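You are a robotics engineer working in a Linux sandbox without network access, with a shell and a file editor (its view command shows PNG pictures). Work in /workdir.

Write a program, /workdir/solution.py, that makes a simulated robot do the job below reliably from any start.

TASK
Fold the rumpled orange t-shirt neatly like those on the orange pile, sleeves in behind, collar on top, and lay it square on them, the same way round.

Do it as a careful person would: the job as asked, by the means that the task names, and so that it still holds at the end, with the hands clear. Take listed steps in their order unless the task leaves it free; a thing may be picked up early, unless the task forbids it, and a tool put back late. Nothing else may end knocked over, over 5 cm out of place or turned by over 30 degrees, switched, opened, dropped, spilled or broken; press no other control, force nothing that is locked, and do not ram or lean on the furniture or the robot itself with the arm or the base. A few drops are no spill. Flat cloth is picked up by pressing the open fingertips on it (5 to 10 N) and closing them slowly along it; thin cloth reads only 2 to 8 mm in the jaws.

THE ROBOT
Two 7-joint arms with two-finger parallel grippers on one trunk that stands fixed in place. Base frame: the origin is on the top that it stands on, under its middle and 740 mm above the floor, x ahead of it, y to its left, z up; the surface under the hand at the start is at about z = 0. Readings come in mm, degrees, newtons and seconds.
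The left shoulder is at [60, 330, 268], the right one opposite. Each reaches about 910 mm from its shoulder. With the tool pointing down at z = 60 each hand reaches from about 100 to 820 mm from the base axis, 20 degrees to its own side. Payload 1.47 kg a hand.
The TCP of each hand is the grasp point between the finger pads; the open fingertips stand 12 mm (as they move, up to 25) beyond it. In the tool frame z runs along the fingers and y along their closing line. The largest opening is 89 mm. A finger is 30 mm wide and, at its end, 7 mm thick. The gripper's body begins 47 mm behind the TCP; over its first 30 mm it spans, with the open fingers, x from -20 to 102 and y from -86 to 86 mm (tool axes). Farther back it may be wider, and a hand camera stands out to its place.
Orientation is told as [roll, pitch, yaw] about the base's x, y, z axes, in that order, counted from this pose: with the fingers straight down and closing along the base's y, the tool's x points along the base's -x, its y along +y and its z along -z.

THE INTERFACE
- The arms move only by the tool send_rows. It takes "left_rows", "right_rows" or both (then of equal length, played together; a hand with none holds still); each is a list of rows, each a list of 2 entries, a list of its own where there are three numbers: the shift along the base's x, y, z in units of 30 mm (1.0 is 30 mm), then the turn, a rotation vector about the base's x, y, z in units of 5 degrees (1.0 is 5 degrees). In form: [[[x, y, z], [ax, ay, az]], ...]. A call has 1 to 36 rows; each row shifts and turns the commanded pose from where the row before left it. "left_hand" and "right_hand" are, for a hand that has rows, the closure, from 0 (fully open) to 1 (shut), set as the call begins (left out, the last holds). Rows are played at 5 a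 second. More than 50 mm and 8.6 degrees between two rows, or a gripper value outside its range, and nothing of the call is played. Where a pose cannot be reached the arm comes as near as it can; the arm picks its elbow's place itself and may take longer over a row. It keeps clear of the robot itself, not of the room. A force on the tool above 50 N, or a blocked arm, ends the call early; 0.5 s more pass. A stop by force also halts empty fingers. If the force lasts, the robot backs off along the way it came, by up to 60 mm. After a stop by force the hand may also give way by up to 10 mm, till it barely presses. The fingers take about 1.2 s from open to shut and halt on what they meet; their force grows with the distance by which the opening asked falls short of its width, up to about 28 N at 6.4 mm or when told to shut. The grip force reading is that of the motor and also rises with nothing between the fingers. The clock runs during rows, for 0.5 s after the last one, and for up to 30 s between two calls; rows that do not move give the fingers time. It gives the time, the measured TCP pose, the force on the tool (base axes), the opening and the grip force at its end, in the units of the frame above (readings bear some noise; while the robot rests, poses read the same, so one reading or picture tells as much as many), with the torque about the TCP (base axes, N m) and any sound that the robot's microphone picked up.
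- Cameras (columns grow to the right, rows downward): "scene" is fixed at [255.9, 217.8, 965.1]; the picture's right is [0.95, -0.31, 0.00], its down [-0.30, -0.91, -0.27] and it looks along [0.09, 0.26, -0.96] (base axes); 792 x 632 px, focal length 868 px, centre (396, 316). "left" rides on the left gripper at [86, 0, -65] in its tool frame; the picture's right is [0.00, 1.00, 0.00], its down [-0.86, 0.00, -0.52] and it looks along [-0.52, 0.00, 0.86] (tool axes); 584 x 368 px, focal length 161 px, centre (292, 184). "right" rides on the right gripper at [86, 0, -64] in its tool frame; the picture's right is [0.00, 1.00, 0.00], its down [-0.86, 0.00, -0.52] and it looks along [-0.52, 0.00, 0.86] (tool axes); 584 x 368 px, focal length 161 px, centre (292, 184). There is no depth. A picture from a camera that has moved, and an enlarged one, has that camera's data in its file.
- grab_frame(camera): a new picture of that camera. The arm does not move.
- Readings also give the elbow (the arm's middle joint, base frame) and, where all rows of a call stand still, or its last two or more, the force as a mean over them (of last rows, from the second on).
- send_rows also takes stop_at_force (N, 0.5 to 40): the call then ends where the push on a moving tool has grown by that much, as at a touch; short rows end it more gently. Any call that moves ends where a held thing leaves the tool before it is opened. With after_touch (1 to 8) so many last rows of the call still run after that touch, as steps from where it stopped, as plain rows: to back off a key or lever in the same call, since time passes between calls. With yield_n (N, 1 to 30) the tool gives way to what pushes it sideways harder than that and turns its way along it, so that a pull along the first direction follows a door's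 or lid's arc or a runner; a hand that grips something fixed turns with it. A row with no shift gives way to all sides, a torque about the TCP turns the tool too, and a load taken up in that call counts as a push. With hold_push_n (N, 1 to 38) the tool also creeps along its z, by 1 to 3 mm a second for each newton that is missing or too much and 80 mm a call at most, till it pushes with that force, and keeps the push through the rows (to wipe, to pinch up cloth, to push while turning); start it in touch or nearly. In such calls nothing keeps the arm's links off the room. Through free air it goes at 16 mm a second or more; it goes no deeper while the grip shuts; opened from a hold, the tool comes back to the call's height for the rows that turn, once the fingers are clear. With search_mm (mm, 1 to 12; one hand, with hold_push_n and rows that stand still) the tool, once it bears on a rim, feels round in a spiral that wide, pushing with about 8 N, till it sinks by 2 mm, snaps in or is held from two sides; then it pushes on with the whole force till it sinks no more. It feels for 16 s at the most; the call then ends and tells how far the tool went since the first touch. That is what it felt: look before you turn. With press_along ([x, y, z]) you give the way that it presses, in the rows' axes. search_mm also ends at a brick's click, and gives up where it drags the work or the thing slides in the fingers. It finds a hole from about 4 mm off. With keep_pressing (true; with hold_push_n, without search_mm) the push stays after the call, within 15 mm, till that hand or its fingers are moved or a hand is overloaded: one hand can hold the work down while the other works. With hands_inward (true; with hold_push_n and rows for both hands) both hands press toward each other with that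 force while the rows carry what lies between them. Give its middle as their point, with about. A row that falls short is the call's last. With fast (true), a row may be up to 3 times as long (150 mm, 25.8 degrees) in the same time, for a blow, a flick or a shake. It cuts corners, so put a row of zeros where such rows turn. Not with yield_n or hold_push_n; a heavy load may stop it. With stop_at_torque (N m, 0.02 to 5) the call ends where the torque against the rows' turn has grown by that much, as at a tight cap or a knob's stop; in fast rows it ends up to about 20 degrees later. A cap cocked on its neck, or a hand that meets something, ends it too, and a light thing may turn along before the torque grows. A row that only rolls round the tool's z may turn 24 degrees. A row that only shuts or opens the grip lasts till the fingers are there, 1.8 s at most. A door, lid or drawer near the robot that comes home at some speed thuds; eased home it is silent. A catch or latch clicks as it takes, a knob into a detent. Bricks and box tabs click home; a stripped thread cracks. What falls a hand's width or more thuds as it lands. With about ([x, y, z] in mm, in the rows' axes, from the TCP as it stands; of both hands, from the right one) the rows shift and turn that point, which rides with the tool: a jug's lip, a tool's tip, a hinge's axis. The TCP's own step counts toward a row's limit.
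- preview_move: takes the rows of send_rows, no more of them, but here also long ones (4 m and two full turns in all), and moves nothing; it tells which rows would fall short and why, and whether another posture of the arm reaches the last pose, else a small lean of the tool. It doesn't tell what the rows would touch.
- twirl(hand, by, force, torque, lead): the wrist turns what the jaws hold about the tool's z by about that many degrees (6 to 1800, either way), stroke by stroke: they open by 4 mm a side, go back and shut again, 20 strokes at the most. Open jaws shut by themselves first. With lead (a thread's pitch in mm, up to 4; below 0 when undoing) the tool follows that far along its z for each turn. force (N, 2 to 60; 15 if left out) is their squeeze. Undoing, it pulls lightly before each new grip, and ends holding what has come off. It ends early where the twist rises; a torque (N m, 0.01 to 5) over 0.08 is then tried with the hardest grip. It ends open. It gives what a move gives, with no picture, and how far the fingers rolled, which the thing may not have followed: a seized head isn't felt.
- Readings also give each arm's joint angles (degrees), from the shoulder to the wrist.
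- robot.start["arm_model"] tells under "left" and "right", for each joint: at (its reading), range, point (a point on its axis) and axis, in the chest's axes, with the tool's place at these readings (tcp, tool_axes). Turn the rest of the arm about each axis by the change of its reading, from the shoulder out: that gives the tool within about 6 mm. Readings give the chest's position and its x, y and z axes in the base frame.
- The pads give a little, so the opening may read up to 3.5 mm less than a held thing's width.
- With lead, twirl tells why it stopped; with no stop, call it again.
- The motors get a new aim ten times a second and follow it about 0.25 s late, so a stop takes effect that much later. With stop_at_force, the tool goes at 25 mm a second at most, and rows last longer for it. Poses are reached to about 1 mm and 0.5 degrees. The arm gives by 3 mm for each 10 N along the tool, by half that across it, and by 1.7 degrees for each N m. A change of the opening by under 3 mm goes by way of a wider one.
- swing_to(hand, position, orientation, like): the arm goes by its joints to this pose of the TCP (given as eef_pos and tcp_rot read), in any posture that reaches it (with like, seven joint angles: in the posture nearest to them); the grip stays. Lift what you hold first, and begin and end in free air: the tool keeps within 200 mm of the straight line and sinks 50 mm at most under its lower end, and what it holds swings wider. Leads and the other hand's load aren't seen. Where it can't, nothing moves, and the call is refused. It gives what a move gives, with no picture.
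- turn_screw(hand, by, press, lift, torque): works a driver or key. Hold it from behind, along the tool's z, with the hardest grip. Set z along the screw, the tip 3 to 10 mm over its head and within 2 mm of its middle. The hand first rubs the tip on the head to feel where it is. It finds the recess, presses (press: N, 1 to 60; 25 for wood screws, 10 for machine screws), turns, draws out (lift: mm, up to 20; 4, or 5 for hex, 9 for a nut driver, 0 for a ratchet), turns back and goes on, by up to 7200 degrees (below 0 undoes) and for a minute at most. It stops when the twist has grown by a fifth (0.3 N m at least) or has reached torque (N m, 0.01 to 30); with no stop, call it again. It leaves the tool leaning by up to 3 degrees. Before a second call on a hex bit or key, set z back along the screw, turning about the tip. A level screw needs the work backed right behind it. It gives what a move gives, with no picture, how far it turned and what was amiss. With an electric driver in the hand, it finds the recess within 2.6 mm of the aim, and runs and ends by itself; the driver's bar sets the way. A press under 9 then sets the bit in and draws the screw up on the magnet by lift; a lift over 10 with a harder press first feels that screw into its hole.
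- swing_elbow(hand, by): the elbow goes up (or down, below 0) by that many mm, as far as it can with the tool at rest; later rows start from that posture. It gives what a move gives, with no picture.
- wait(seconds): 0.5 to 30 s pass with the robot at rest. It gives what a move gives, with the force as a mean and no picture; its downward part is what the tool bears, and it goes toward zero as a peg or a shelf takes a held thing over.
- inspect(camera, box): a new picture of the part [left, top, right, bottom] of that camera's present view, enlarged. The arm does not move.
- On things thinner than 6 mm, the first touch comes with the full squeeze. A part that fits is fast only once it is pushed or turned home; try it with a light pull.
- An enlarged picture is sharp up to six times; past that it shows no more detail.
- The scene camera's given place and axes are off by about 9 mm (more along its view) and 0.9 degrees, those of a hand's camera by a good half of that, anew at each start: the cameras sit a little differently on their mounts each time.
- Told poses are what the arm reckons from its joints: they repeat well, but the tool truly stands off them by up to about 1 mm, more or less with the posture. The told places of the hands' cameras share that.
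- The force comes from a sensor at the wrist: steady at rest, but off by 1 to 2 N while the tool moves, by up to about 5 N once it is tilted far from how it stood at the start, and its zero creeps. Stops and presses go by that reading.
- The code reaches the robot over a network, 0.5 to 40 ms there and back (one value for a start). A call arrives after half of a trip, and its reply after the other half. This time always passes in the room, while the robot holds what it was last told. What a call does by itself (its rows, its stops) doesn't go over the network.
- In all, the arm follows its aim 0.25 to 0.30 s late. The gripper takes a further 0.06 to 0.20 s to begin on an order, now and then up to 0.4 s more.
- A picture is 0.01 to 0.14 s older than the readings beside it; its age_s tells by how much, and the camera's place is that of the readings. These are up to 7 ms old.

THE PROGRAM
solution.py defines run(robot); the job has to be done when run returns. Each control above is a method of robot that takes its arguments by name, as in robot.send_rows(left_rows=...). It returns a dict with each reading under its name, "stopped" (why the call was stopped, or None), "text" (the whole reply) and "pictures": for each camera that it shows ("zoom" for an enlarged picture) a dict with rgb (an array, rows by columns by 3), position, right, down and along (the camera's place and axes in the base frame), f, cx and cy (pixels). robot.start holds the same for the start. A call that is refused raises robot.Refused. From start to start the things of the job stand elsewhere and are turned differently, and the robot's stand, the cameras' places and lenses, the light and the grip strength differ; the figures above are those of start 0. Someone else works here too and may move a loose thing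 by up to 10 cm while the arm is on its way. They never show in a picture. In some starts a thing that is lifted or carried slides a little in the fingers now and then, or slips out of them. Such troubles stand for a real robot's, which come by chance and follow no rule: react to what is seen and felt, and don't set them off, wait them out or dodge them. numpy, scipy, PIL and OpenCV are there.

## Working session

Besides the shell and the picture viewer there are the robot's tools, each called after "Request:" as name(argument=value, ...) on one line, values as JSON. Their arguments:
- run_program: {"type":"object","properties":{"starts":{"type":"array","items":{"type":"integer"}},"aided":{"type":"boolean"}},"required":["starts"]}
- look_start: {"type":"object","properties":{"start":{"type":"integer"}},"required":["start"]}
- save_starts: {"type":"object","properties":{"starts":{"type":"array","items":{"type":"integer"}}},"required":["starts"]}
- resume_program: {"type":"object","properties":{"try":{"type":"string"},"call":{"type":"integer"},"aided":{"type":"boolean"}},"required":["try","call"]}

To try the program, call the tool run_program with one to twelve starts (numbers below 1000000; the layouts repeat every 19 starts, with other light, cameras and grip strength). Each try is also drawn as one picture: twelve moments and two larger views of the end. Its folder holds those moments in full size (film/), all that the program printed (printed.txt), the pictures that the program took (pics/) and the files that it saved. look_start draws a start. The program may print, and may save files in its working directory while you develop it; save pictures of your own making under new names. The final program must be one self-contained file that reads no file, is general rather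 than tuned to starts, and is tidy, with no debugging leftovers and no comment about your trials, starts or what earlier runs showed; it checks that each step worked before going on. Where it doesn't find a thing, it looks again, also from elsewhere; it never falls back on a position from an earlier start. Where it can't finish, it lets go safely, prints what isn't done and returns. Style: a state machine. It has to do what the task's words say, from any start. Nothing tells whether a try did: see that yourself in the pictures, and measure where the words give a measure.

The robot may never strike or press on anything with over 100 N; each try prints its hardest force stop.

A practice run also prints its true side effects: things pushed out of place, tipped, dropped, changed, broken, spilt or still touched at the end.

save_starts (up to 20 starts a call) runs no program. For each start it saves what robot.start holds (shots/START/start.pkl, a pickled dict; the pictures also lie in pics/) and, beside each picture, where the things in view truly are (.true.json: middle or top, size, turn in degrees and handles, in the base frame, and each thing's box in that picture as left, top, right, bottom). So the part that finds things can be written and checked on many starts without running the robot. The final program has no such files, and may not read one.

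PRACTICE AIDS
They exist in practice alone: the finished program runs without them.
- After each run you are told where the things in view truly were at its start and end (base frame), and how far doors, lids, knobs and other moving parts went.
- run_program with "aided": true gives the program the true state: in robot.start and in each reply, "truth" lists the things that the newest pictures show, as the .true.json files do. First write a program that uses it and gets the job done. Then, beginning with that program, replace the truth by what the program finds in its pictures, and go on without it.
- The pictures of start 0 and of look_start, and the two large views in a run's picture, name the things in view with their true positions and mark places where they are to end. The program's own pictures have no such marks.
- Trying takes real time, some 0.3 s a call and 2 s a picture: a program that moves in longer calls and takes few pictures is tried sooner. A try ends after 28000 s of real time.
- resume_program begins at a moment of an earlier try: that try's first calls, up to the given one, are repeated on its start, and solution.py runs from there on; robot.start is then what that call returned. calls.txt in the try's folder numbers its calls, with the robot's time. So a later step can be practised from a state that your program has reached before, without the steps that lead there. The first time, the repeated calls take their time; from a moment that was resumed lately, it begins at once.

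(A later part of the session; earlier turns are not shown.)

View /workdir/pics/b.jpg

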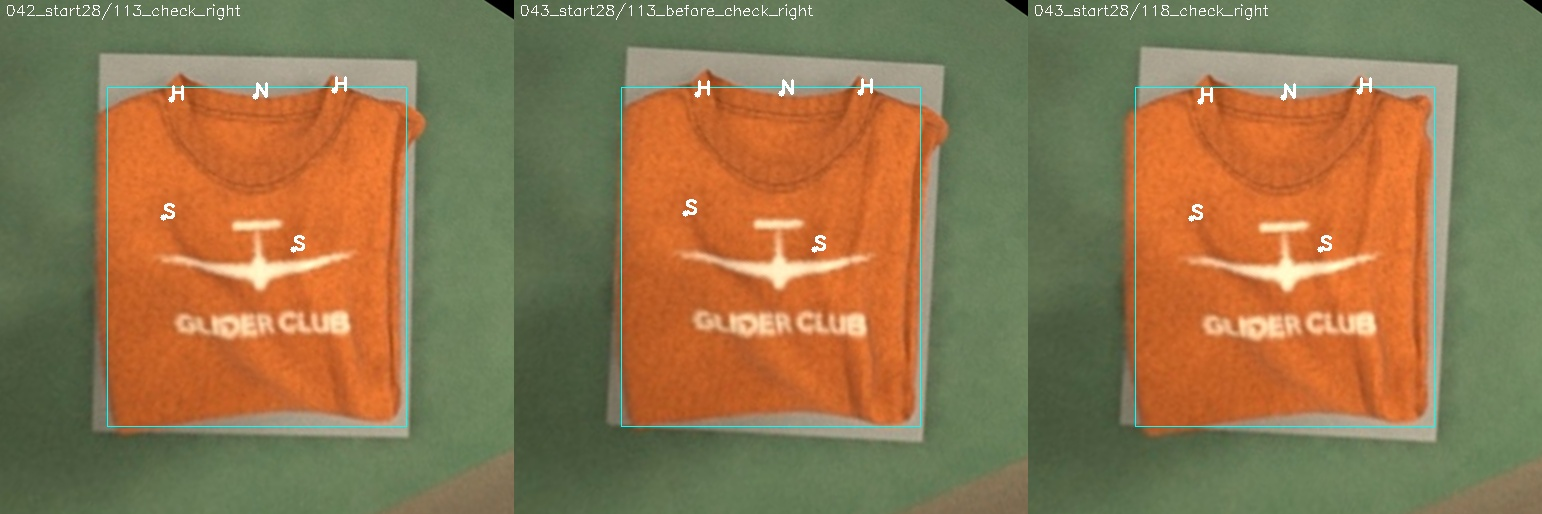

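```bash
cd /workdir; wc -l src/*.py; cat src/c_job.py
```

```text
  376 src/a_vision.py
  229 src/b_arms.py
  575 src/c_job.py
 1180 total


# ------------------------------------------------------------------- the job

OVERVIEW = Aim(vec(437, 499, 564), 15, 22)      # the left hand looks down on the folding place
ASIDE = {'left': Aim(vec(380, 690, 420), 45), 'right': Aim(vec(380, -330, 300), 0)}
FOLDING_PLACE = [(x, y, 0) for x in (110, 640) for y in (170, 790)]
LANE = 405.                  # x along which the shirt is drawn out
NEAREST = 192.               # least x for the right fingertips before the left arm's foot
HANGING_ROLL = 22.           # the fingers point toward the robot while the shirt hangs there
RIGHT_REACH = 825.
BOARD_MARGINS = (45., 34.)   # the pile's board stands out so far at its ends and its sides
FINGER_ROOM = 24.            # a pinch keeps so far from the board and other laundry
FOLD_LINE = vec((113, 40), (109, LENGTH - 18))      # where the shirt is pinched to fold a side
CREASE = FOLD_LINE - ((15, 4), (11, 0))             # and where that side then bends
OVER = ((0, 120), (60, 65), (88, 28))
LAY = ((90, 375), (-30, 280), (-125, 205), (-85, 175), (-30, 135))
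TURN = lambda self, first: [(vec(420, first[0][1] + 50, first[0][2]), 55, (-10, -30), (8, 8))]
MOST_TURNS, MOST_PLACINGS, MOST_STEPS = 4, 7, 220

Grip = namedtuple('Grip', 'top bottom top_mark bottom_mark')
Grip.__doc__ = 'Places on the table for the right and the left hand, and the points of the pattern that they take.'


def around(centre, z, radius):
    return [at(corner, z) for corner in rectangle(centre, 0, 2 * radius, 2 * radius)]


def grasp(hand, point, heading, z=0.):
    """An aim at the point, as near to the heading (or its reverse) as the arm's reach allows."""
    straight = azimuth(hand, point)
    freedom = np.interp(span(hand, point), (700, 760, 820), (90, 40, 22))
    heading = np.clip(wrap(heading, straight + 10, 180), straight - freedom, straight + freedom)
    crowded = np.interp(span('left', point), (250, 320), (1, 0)) if hand == 'right' else 0
    if crowded:              # lean away from the left arm
        heading = np.clip(heading, straight - 20 + 35 * crowded, straight + 30)
    return Aim(at(point, z), heading, 30 * crowded)


def below_top_edge(across):
    return vec(across, 18 + np.interp(across, *np.transpose([NECK, SHOULDER_SEAM, SLEEVE_TIP])))


def hanging_place(end, axis):
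    """Where the right hand starts from to lay the shirt down square to the axis and finish at the end."""
    forward = unit(axis - 90)
    return end - forward * (end[0] - NEAREST) / forward[0]


def straight_edge(points, along):
    """A robust line through the points: where it is at each place along the given bearing, and its bearing."""
    s, t = (points @ turning(along)).T
    slope, offset = least_squares(lambda p: p[0] * (s - s.mean()) + p[1] - t, (0, np.median(t)),
                                  loss='soft_l1', f_scale=1.5).x
    return turning(along) @ vec(s.mean(), offset), along + math.degrees(math.atan(slope))


class Strip:
    """A shirt that lies face down with its far side folded over, in axes along that crease."""

    def __init__(self, shirt, guess):
        s, t = ((shirt.outline - shirt.centre) @ turning(guess)).T
        far = t < t.min() + 70
        far &= (s > s[far].min() + 50) & (s < s[far].max() - 35)
        if far.sum() < 100:
            raise Setback('there is no long crease to be seen')
        self.origin, self.angle = straight_edge(shirt.outline[far], guess)
        self.outline = self.local(shirt.outline)
        self.waviness = float(np.percentile(abs(self.outline[far, 1]), 90))
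        collar = OUTLINE[(abs(OUTLINE[:, 0]) < 85) & (OUTLINE[:, 1] < 40)]
        middle = self.table(vec(min(self.ends(across)[0] for across in range(20, 190, 5)), CREASE[0, 0]))
        move, self.collar_miss = shirt.snap(middle + collar[:, ::-1] @ turning(self.angle).T, middle)
        top, self.collar = self.local(move(middle))
        self.origin = self.table(vec(top, 0))
        self.outline = self.local(shirt.outline)

    def local(self, points):
        """Distances from the collar toward the hem, and from the crease toward the robot."""
        return (points - self.origin) @ turning(self.angle)

    def table(self, points):
        return self.origin + points @ turning(self.angle).T

    def ends(self, across):
        """Where the cloth begins and ends at that distance from the crease."""
        along = self.outline[abs(self.outline[:, 1] - across) < 3, 0]
        if len(along) < 2:
            raise Setback('the shirt is narrower than it should be')
        return float(along.min()), float(along.max())

    def width(self, first, last):
        """The width between these distances from the collar."""
        along, across = self.outline.T
        near = across[(along > first) & (along < last) & (across > 100)]
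        return float(np.median(near)) if len(near) else 0.


class Job:
    """The state machine: each state does one step and gives the state that follows."""

    def __init__(self, robot):
        self.arms = Arms(robot)
        self.catalogue = fold_catalogue()
        self.pile = self.shirt = self.clearance = self.grip = self.axis = self.trailing = None
        self.table_edge, self.clutter = None, np.zeros(MAP_SHAPE, bool)
        self.collar = self.apart = self.offset = None
        self.turns = self.placings = 0
        self.on_pile = False

    def run(self):
        state = self.survey
        for _ in range(MOST_STEPS):
            try:
                state = state()
            except (Setback, self.arms.robot.Refused) as trouble:
                print(f'{state.__name__}: {trouble}')
                state = self.recover
            except Hopeless as trouble:
                return self.give_up(trouble)
            if state is None:
                return print('The shirt lies folded on the pile.')
        return self.give_up('too many steps went wrong')

    def give_up(self, reason):
        try:
            self.put_down()
            self.withdraw()
        except (Setback, self.arms.robot.Refused):
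            self.arms.open(HANDS, FULL_OPENING)
        print(f'Not done: the shirt does not lie neatly folded on the pile ({reason}).')

    # ---- looking

    def over_pile(self, hand, turn, height, ahead=0.):
        """An aim, turned from the arm's direction, that puts the hand's camera above the pile or ahead of it."""
        heading = azimuth(hand, self.pile.centre) + turn
        axes = tool_axes(heading, 14, 0)
        camera = at(self.pile.centre + ahead * unit(heading), self.pile.top + height)
        return Aim(camera - axes @ vec(86, 0, -65) + tip_offset(axes), heading, 14)

    def pile_view(self, hand, z, radius=190):
        return View(self.arms.picture(hand, around(self.pile.centre, z, radius)), z)

    def withdraw(self):
        """Both hands go up to where they look from, clear of everything."""
        ways = {'left': [OVERVIEW], 'right': [ASIDE['right']]}
        if self.pile:
            ways['right'] = [self.over_pile('right', 70, 380, 20)]
        if any(self.arms.tip(hand)[2] < 60 for hand in HANDS):
            self.arms.move(**{hand: self.arms.shifted(hand, 70 * UP) for hand in HANDS})
        self.arms.move(pace=48, rest=1, openings=dict.fromkeys(HANDS, FULL_OPENING), **ways)

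    def sight_print(self, hand):
        """The camera and the middle of the pile's print, if all of it is in view."""
        view = self.pile_view(hand, self.pile.top)
        pile, score = match_print(self.pile, view, 110, 15)
        whole = sample(morph(view.cloth & view.seen, cv2.MORPH_ERODE, 15), print_of(pile)).all()
        return [(view.camera, print_middle(view, pile))] if score > .75 and whole else []

    def circle_pile(self, hand):
        """Sightings of the print from opposite sides, near and far, straight and aslant."""
        sightings = []
        for turn, height, ahead in ((90, 280, 0), (90, 400, 140), (-90, 400, -30), (-90, 280, 90)):
            self.arms.move(pace=48, rest=1, **{hand: [self.over_pile(hand, turn, height, ahead)]})
            sightings += self.sight_print(hand)
        return sightings

    def survey(self):
        """Find the pile, set both hand cameras true on its print, and map what is in the way."""
        arms = self.arms
        arms.move(pace=48, left=[OVERVIEW], openings={'left': FULL_OPENING})
        for place in ((430, 30, 330), (400, -120, 430), (330, 100, 430)):
            arms.move(right=[Aim(vec(*place), azimuth('right', place) + 120, 10)],
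                      openings={'right': FULL_OPENING})
            self.pile = find_pile(View(arms.picture('right'), 40))
            if self.pile:
                break
        else:
            raise Hopeless('no pile of folded shirts is to be seen')
        sightings = {'right': self.circle_pile('right')}
        arms.move(pace=48, right=[ASIDE['right']])
        sightings['left'] = self.sight_print('left')
        arms.move(pace=48, left=[Aim(vec(520, 280, 400), 20)])
        sightings['left'] += self.circle_pile('left')
        if min(map(len, sightings.values())) < 3:
            raise Setback('the print on the pile was not seen from all sides')
        heights = []
        for hand in HANDS:
            arms.mount[hand], height = calibrate(sightings[hand])
            heights.append(height)
        arms.move(pace=48, left=[Aim(vec(520, 280, 400), -40), OVERVIEW])
        self.withdraw()
        pile = find_pile(self.pile_view('right', float(np.mean(heights)), 280))
        if not pile:
            raise Setback('the pile could not be measured')
        self.pile = pile
        view = View(arms.picture('left'), 0)
        table = view.table[int(300 - MAP_ORIGIN[1]):int(700 - MAP_ORIGIN[1])]
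        self.table_edge = float(np.flatnonzero(table.mean(0) > .2).max(initial=0) + MAP_ORIGIN[0])
        self.map_clutter(view)
        return self.assess

    def map_clutter(self, view):
        """Note how far each place is from the board and other things; what the shirt hides stays as it was."""
        self.clutter = view.clutter() | self.clutter & ~view.table
        self.clutter[:, int(self.table_edge - 15 - MAP_ORIGIN[0]):] = False
        self.clearance = -depth_in(self.clutter | draw([footprint(self.pile, *BOARD_MARGINS)]))

    def follow_pile(self, hand):
        """Note where the pile is now; tells whether its print was seen."""
        pile, score = match_print(self.pile, self.pile_view(hand, self.pile.top, 240), 120, 30)
        if score > .8 and (dist(pile.centre, self.pile.centre) > 6 or abs(pile.angle - self.pile.angle) > 3):
            self.pile = pile
        return score > .8

    def find_shirt(self, camera):
        view = View(camera, 3)
        shadow = pile_shadow(self.pile, view, 14)
        found = outlines(morph(view.cloth & ~shadow, cv2.MORPH_OPEN, 7), 2500)
        if not found:
            return None, view
        hidden = shadow | ~view.seen
        hidden[:, int(self.table_edge + 6 - MAP_ORIGIN[0]):] = True
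        return Shirt(view, found[0], hidden), view

    def look(self):
        """Clear the view and find the shirt: at the folding place, else anywhere on the table."""
        self.withdraw()
        self.follow_pile('right')
        for hand, part in (('left', FOLDING_PLACE), ('left', None), ('right', None)):
            shirt, view = self.find_shirt(self.arms.picture(hand, part))
            if shirt and (part is None or sample(morph(view.seen, cv2.MORPH_ERODE, 7), shirt.outline).mean() > .93):
                if hand == 'left':
                    self.map_clutter(view)
                self.shirt = shirt
                return shirt
        return None

    # ---- spreading the shirt

    def roomy(self, spot, direction, most):
        """The spot, or the first place a little way on, where the fingers have cloth under them and room."""
        spots = spot + np.arange(0, most + 1, 4.)[:, None] * unit(direction)
        free = (sample(self.clearance, spots) >= FINGER_ROOM) & (sample(self.shirt.depth, spots) > 4)
        return spots[free][0] if free.any() else None

    def cleared(self, grip):
        """The grip, its ends moved toward each other until the fingers have room there."""
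        heading = bearing(grip.bottom - grip.top)
        top, bottom = self.roomy(grip.top, heading, 24), self.roomy(grip.bottom, heading + 180, 68)
        if top is None or bottom is None:
            return None
        return Grip(top, bottom, grip.top_mark + (0, dist(top, grip.top)), grip.bottom_mark - (0, dist(bottom, grip.bottom)))

    def hem_corner(self, side):
        """A place just inside that side's hem corner and the bearing out of the corner, if it lies free."""
        shirt, pose = self.shirt, self.shirt.pose
        corner = HEM_CORNER * (side, 1)
        if pose.covered(corner):
            return None
        outward = bearing(pose.place(corner) - pose.place(corner - vec(side * 60, 80)))
        point = shirt.within(shirt.corner(pose.place(corner), unit(outward)) - 22 * unit(outward), 11)
        return (point, outward) if point[0] < self.table_edge - 6 and span('left', point) > 150 else None

    def side_grip(self, side, across):
        """A point of the top edge that far from the middle, and that side's hem corner, if both lie free."""
        shirt, corner = self.shirt, self.hem_corner(side)
        mark = below_top_edge(across) * (side, 1)
        if corner is None or shirt.pose.covered(mark):
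            return None
        to_table, miss = shirt.local(below_top_edge(across - 60) * (side, 1), 130)
        top = shirt.within(to_table(mark), 14)
        if miss > 6 or span('right', top) > RIGHT_REACH or span('left', top) < 150:
            return None
        if top[0] > self.table_edge - 6 or not -65 < bearing(corner[0] - top) < 150:
            return None
        return self.cleared(Grip(top, corner[0], below_top_edge(across), HEM_CORNER - (13, 18)))

    def fold_line(self, side):
        """The two ends of the line on which that side of a flat shirt is folded."""
        shirt, mirror = self.shirt, vec(side, 1)
        near_collar, collar_miss = shirt.local(vec(side * 30, 10), 125)
        near_hem, hem_miss = shirt.local(HEM_CORNER * mirror, 130)
        if collar_miss > 3.5 or hem_miss > 3.5 or abs(wrap(shirt.pose.angle)) > 30:
            return None
        shoulder, hem = near_collar(FOLD_LINE[0] * mirror), near_hem(FOLD_LINE[1] * mirror)
        return self.cleared(Grip(shoulder, hem, *CREASE)) if dist(shoulder, hem) > dist(*FOLD_LINE) - 28 else None

    def loose_end(self, shirt):
        """A grasp on the tip that hung lowest when the shirt was last laid down, else on its most outlying one."""
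        points = shirt.outline[shirt.outline[:, 0] < self.table_edge - 5]
        offsets = points - shirt.centre
        scores = np.hypot(*offsets.T) if self.trailing is None else offsets @ self.trailing
        scores -= 3 * np.maximum(0, FINGER_ROOM - sample(self.clearance, points))
        scores -= 3 * np.maximum(0, 170 - np.hypot(*(points - SHOULDER['left'][:2]).T))
        tip = points[np.argmax(scores)]
        outward = bearing(tip - points_of(shirt.mask & draw([rectangle(tip, 0, 140, 140)])).mean(0))
        return shirt.within(tip - 20 * unit(outward), 12), outward

    def assess(self):
        """Look at the shirt and choose the step that brings it nearest to lying flat, face up."""
        shirt = self.look()
        if shirt is None:
            return self.take_from_pile
        if shirt.area > 75000:
            shirt.recognise(self.catalogue)
        self.grip = None
        if shirt.fit > .86:
            sides = sorted((1, -1), key=lambda side: shirt.pose.place(vec(side * 150, 150))[0])
            self.turns += 1
            if len(shirt.ink) > 1000 and shirt.fit > .92 and shirt.area > 132000 and self.turns <= MOST_TURNS + 2:
                self.grip = self.fold_line(sides[0])
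                if self.grip:
                    return self.fold_far_side
            if self.turns <= MOST_TURNS:
                grips = (self.side_grip(side, across) for across in (142, 175, 210, 245) for side in sides)
                self.grip = next(filter(None, grips), None)
                if self.grip:
                    return self.turn_over
            corners = [corner for corner in map(self.hem_corner, sides)
                       if corner and sample(self.clearance, corner[0]) >= FINGER_ROOM]
            if corners:
                self.grip = grasp('left', *max(corners, key=lambda corner: dist(corner[0], shirt.centre)))
        self.grip = self.grip or grasp('left', *self.loose_end(shirt))
        return self.shake_out

    def take_from_pile(self):
        """The shirt is on the pile, or lost."""
        if self.follow_pile('right') and not self.placings:
            raise Hopeless('the shirt is nowhere to be seen')
        pile = self.pile
        corner = pile.centre + turning(pile.angle) @ vec(-80, 70)
        self.grip = grasp('left', corner, pile.angle, pile.top + 15)
        self.on_pile = True
        self.arms.move(right=[ASIDE['right']])
        return self.shake_out

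    def draw_out(self):
        """Hang the shirt from the left hand and lay it out long, its lowest tip toward the right hand."""
        arms = self.arms
        start = max(240., footprint(self.pile)[:, 1].max() + 50)
        tip = arms.tip('left')
        way = [vec(tip[0], tip[1], max(tip[2], 130)), vec(LANE, max(start, (tip[1] + start) / 2), max(tip[2], 450)),
               vec(LANE, start, 610)]
        arms.move(rest=2, left=[Aim(point, azimuth('left', point)) for point in way])
        way = [vec(LANE, start, 590), vec(LANE + 35, start + 470, 158)]
        arms.move(pace=36, left=[Aim(point, azimuth('left', point)) for point in way])
        self.trailing = vec(0, -1)

    def shake_out(self):
        """Lift the shirt by one end; if it comes out long, the right hand takes the other."""
        arms = self.arms
        by_shoulder, self.on_pile, self.turns = self.on_pile, False, 0
        if dist(self.grip.tip[:2], arms.tip('right')[:2]) < 300:
            arms.move(right=[ASIDE['right']])
        arms.pinch(left=self.grip)
        self.draw_out()
        arms.move(right=[Aim(vec(400, 120, 300), 55, 25)], openings={'right': FULL_OPENING})
        shirt, _ = self.find_shirt(arms.picture('right', [(x, y, 0) for x in (250, 630) for y in (200, 650)]))
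        if shirt is None:
            raise Setback('the hanging end was not seen')
        point, outward = self.loose_end(shirt)
        if span('right', point) < RIGHT_REACH and not by_shoulder:
            self.grip = grasp('right', point, outward)
            return self.spread
        arms.move(left=arms.shifted('left', vec(0, 10, 50 - arms.tip('left')[2])), right=[ASIDE['right']])
        arms.release(vec(0, 1), ['left'], 40)
        arms.move(left=[Aim(at(point, 200), azimuth('left', point))])
        self.grip = grasp('left', point, outward)
        return self.shake_out

    def hang(self, middle, axis, apart, most):
        """Raise the shirt between the hands and draw it taut; gives the width to hold it at."""
        arms = self.arms
        ways = {}
        for hand, side in (('left', 1), ('right', -1)):
            aim, goal = arms.aim(hand), middle + at(side * apart / 2 * unit(axis), 0)
            ways[hand] = [Aim(at(aim.tip + .25 * (goal - aim.tip), max(aim.tip[2], 140)), (aim.heading + 80) / 2),
                          Aim(goal, 80, 0, HANGING_ROLL)]
        arms.move(pace=38, **ways)
        return arms.stretch(most - apart, 11)

    def lay(self, end, axis, width, hanging):
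        """Lower the hanging shirt away from the robot, so that its lowest tip trails and the rest does not slide."""
        along, forward = unit(axis), unit(axis - 90)
        travel = (end[0] - NEAREST) / forward[0]
        steps = [(travel, hanging, HANGING_ROLL), (min(travel, 366), 355, HANGING_ROLL), (40, 45, 0), (0, 12, 0)]
        right = [Aim(at(end - back * forward, z), 75, 0, roll) for back, z, roll in steps]
        self.arms.move(pace=34, right=right,
                       left=[Aim(aim.tip + at(width * along, 0), axis - 10, 0, aim.roll) for aim in right])
        self.arms.release(forward)
        self.trailing = -forward

    def spread(self):
        """Stretch the shirt between its two ends and lay it down."""
        arms = self.arms
        arms.pinch(right=self.grip)
        apart = dist(arms.tip('left'), arms.tip('right')) - 10
        axis, far = 95, self.table_edge - 22
        end = vec(far, max(130, max(y - .6 * (far - x) + 50 for x, y in footprint(self.pile))))
        width = self.hang(at(hanging_place(end, axis) + 250 * unit(axis), 430), axis, apart, 620)
        self.lay(end, axis, width, 390)
        return self.assess

    def free_place(self, grip, next_marks, margin):
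        """Where the right hand is to lay the shirt down, and its axis, so that the marks can be pinched next."""
        to_line = turning(bearing(grip.bottom_mark - grip.top_mark) - 90)
        outline, marks = ((points - grip.top_mark) @ to_line * (.92, 1) - (0, 6)
                          for points in (OUTLINE[OUTLINE[:, 0] < grip.top_mark[0]], next_marks))
        options = []
        weights = np.where(next_marks[:, 1] > LENGTH / 2, .15, 1)
        for axis in range(84, 101, 2):
            for y in range(230, 312, 4):
                end = vec(self.table_edge - margin + min(0, axis - 88) * 7.5, y)
                lying, pinched = (sample(self.clearance, end + points @ turning(axis - 90).T)
                                  for points in (outline, marks))
                cost = (weights @ np.maximum(0, FINGER_ROOM + 14 - pinched) ** 2 + .05 * max(0, 10 - lying.min()) ** 2
                        + (axis - 92) ** 2 + y / 10)
                options.append((cost, axis, end))
        return min(options, key=lambda option: option[0])[1:]

    def turn_by(self, grip, next_marks, margin):
        """Take shoulder and hem, let the shirt hang from them, and lay it down away from the robot."""
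        arms = self.arms
        heading, length = bearing(grip.bottom - grip.top), dist(grip.top_mark, grip.bottom_mark)
        apart = min(dist(grip.top, grip.bottom), length) - 15
        arms.pinch(right=grasp('right', grip.top, heading), left=grasp('left', grip.bottom, heading))
        self.axis, end = self.free_place(grip, next_marks, margin)
        hanging = min(415, grip.top_mark[0] + 285)
        middle = hanging_place(end, self.axis) + length / 2 * unit(self.axis)
        width = self.hang(at(middle, hanging + 40), self.axis, apart, length + 70)
        self.lay(end, self.axis, width, hanging)

    def turn_over(self):
        self.turn_by(self.grip, FOLD_LINE * (-1, 1), 14)
        return self.assess

    # ---- folding it

    def fold_far_side(self):
        """Turned over along its fold line, the shirt lands face down with that side on its back."""
        self.turn_by(self.grip, CREASE - (10, 0), 34)
        return self.fold_in_half

    def look_at_strip(self):
        shirt = self.look()
        if shirt is None or len(shirt.ink) > 400:
            raise Setback('the shirt does not lie face down')
        strip = Strip(shirt, self.axis)
        self.axis = strip.angle
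        if strip.waviness > 9 or strip.collar_miss > 4.5:
            raise Setback('the shirt does not lie straight')
        return strip

    def fold_in_half(self):
        """Carry the hem end of the crease over to the shoulder."""
        arms, strip = self.arms, self.look_at_strip()
        shoulder, hem = strip.ends(16)
        middle = strip.width(400, 470) - HALF_WIDTH
        if not 455 < hem < 520 or abs(middle - strip.collar) > 22:
            raise Setback('the crease does not run along the shirt')
        if abs(strip.collar - CREASE[0, 0]) > 20:
            raise Setback('the collar would not be in the middle')
        self.collar = strip.collar
        start, end = strip.table(vec((hem - 14, 16), (shoulder + 38, 5)))
        heading = strip.angle - 90
        arms.pinch(46, left=Aim(at(start, 0), heading))
        arms.move(pace=26, left=[Aim(at(start + share * (end - start), z), heading)
                                 for share, z in ((.03, 40), (.3, 150), (.6, 150), (.9, 65), (1, 22))])
        arms.release(-unit(strip.angle), ['left'])
        return self.lift_by_crease

    def carry(self, pace, *stations, rest=0):
        """Take the held crease through the stations (middle, axis, lean of the left hand, lean of the right)."""
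        ways = {'left': [], 'right': []}
        for middle, axis, left, right in stations:
            half = at(self.apart / 2 * unit(axis), 0)
            ways['left'].append(Aim(middle + half, axis, *left))
            ways['right'].append(Aim(middle - half, axis, *right))
        self.arms.move(pace, rest, **ways)

    def lift_by_crease(self):
        """Pinch both halves at the ends of the crease and let the shirt hang from it."""
        arms, strip = self.arms, self.look_at_strip()
        shoulder, fold = strip.ends(14)
        if not 230 < fold < 280:
            raise Setback('the shirt is not folded in half')
        first, last = max(shoulder, 22) + 20, fold - 20
        self.apart, self.offset = last - first, (first + last - fold) / 2
        top, bottom = strip.table(vec((first, 14), (last, 14)))
        arms.pinch(44, right=grasp('right', top, strip.angle, 6), left=Aim(at(bottom, 6), strip.angle))
        middle, back = (top + bottom) / 2, unit(strip.angle + 90)
        self.carry(32, (at(middle + 20 * back, 100), 85, (0, 0), (10, 0)),
                   (at(middle + 90 * back - (0, 40), self.pile.top + 380), 80, (-5, -10), (10, 0)))
        return self.lay_on_pile

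    def station(self, across, height):
        """The crease over the pile and along it; the hands lean so that the arms keep clear of each other."""
        pile = self.pile
        place = pile.centre + turning(pile.angle) @ vec(self.offset - 4, across)
        return at(place, pile.top + height), pile.angle, (-10, across / 16 - 32), (3, 3 + across / 7.5)

    def lay_on_pile(self):
        """Lay the near side on the pile, and the front back over it so that the print is on top."""
        width = np.clip(2 * self.collar + 16, 202, 222)
        under, over = 289 - 1.5 * width, width / 2 - 121
        first = self.station(90 + under, 400)
        self.carry(32, *TURN(self, first), first, rest=2)
        self.placings += 1
        self.carry(20, *(self.station(across + under, height) for across, height in LAY),
                   *(self.station(across + over, height) for across, height in OVER))
        self.arms.open(HANDS, 24)
        away = unit(self.pile.angle + 90)
        self.arms.move(pace=20, **{hand: self.arms.shifted(hand, at(34 * away, 3), at(40 * away, 80)) for hand in HANDS})
        return self.check

    def check(self):
        """The new print must lie over the old one, and nothing may stick out."""
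        self.arms.move(left=[Aim(vec(400, 330, 330), 30)])
        self.withdraw()
        faults = self.faults(self.arms.picture('right', around(self.pile.centre, self.pile.top, 240)))
        if not faults:
            return None
        if self.placings >= MOST_PLACINGS:
            raise Hopeless(' and '.join(faults))
        print('check:', ' and '.join(faults))
        return self.take_from_pile

    def faults(self, camera):
        """What is amiss with the shirt on the pile."""
        pile = self.pile
        top, score = match_print(pile, View(camera, pile.top + 22), 60, 15)
        if score < .7:
            return ['the print does not show smooth on top']
        outline = max(outlines(View(camera, pile.top + 20).cloth, 0), key=lambda found: draw([found]).sum())
        along, across = ((outline - pile.centre) @ turning(pile.angle)).T
        sides = [side * across[(side * across > 0) & (abs(along) < 85)] for side in (-1, 1)]
        body = [np.percentile(side, 20) for side in sides]
        reach = [-across.min(), across.max()]
        shift = (top.centre - pile.centre) @ turning(pile.angle) - (0, (body[1] - body[0]) / 2)
        print('   score %.2f shift' % score, np.round(shift), 'turn %.1f' % (top.angle - pile.angle), 'body', np.round(body), 'reach', np.round(reach), 'ends', np.round([-along.min(), along.max()]))
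        return [fault for fault, found in (
            ('it lies off the pile', max(reach) > 124 or abs(along).max() > 136 or not -28 < shift[0] < 6),
            ('it is too wide', sum(reach) > 235),
            ('it lies askew', abs(top.angle - pile.angle) > 7 or abs(shift[1]) > 18),
            ('something sticks out', max(np.subtract(reach, body)) > 13)) if found]

    # ---- when something went wrong

    def put_down(self):
        """Whatever is still held goes back onto the folding place."""
        arms = self.arms
        holding = [hand for hand in HANDS if arms.holds(hand)]
        keep = holding[0] if holding and max(arms.tip(hand)[2] for hand in holding) > 45 else None
        free = [hand for hand in HANDS if hand != keep]
        arms.open(free, 45)
        arms.move(**{hand: arms.shifted(hand, max(0, 130 - arms.tip(hand)[2]) * UP) for hand in free})
        if keep is None:
            return
        arms.move(**{free[0]: [ASIDE[free[0]]]})
        if keep == 'left':
            self.draw_out()
            arms.move(left=arms.shifted('left', vec(0, 10, 50 - arms.tip('left')[2])))
        else:
            arms.move(right=[Aim(point, 65) for point in (vec(330, 200, 520), vec(300, 370, 480), vec(460, 340, 70))])
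        arms.release(vec(0, 1), [keep], 40)

    def recover(self):
        self.turns += 1
        self.put_down()
        return self.assess if self.table_edge else self.survey


def run(robot):
    Job(robot).run()
```

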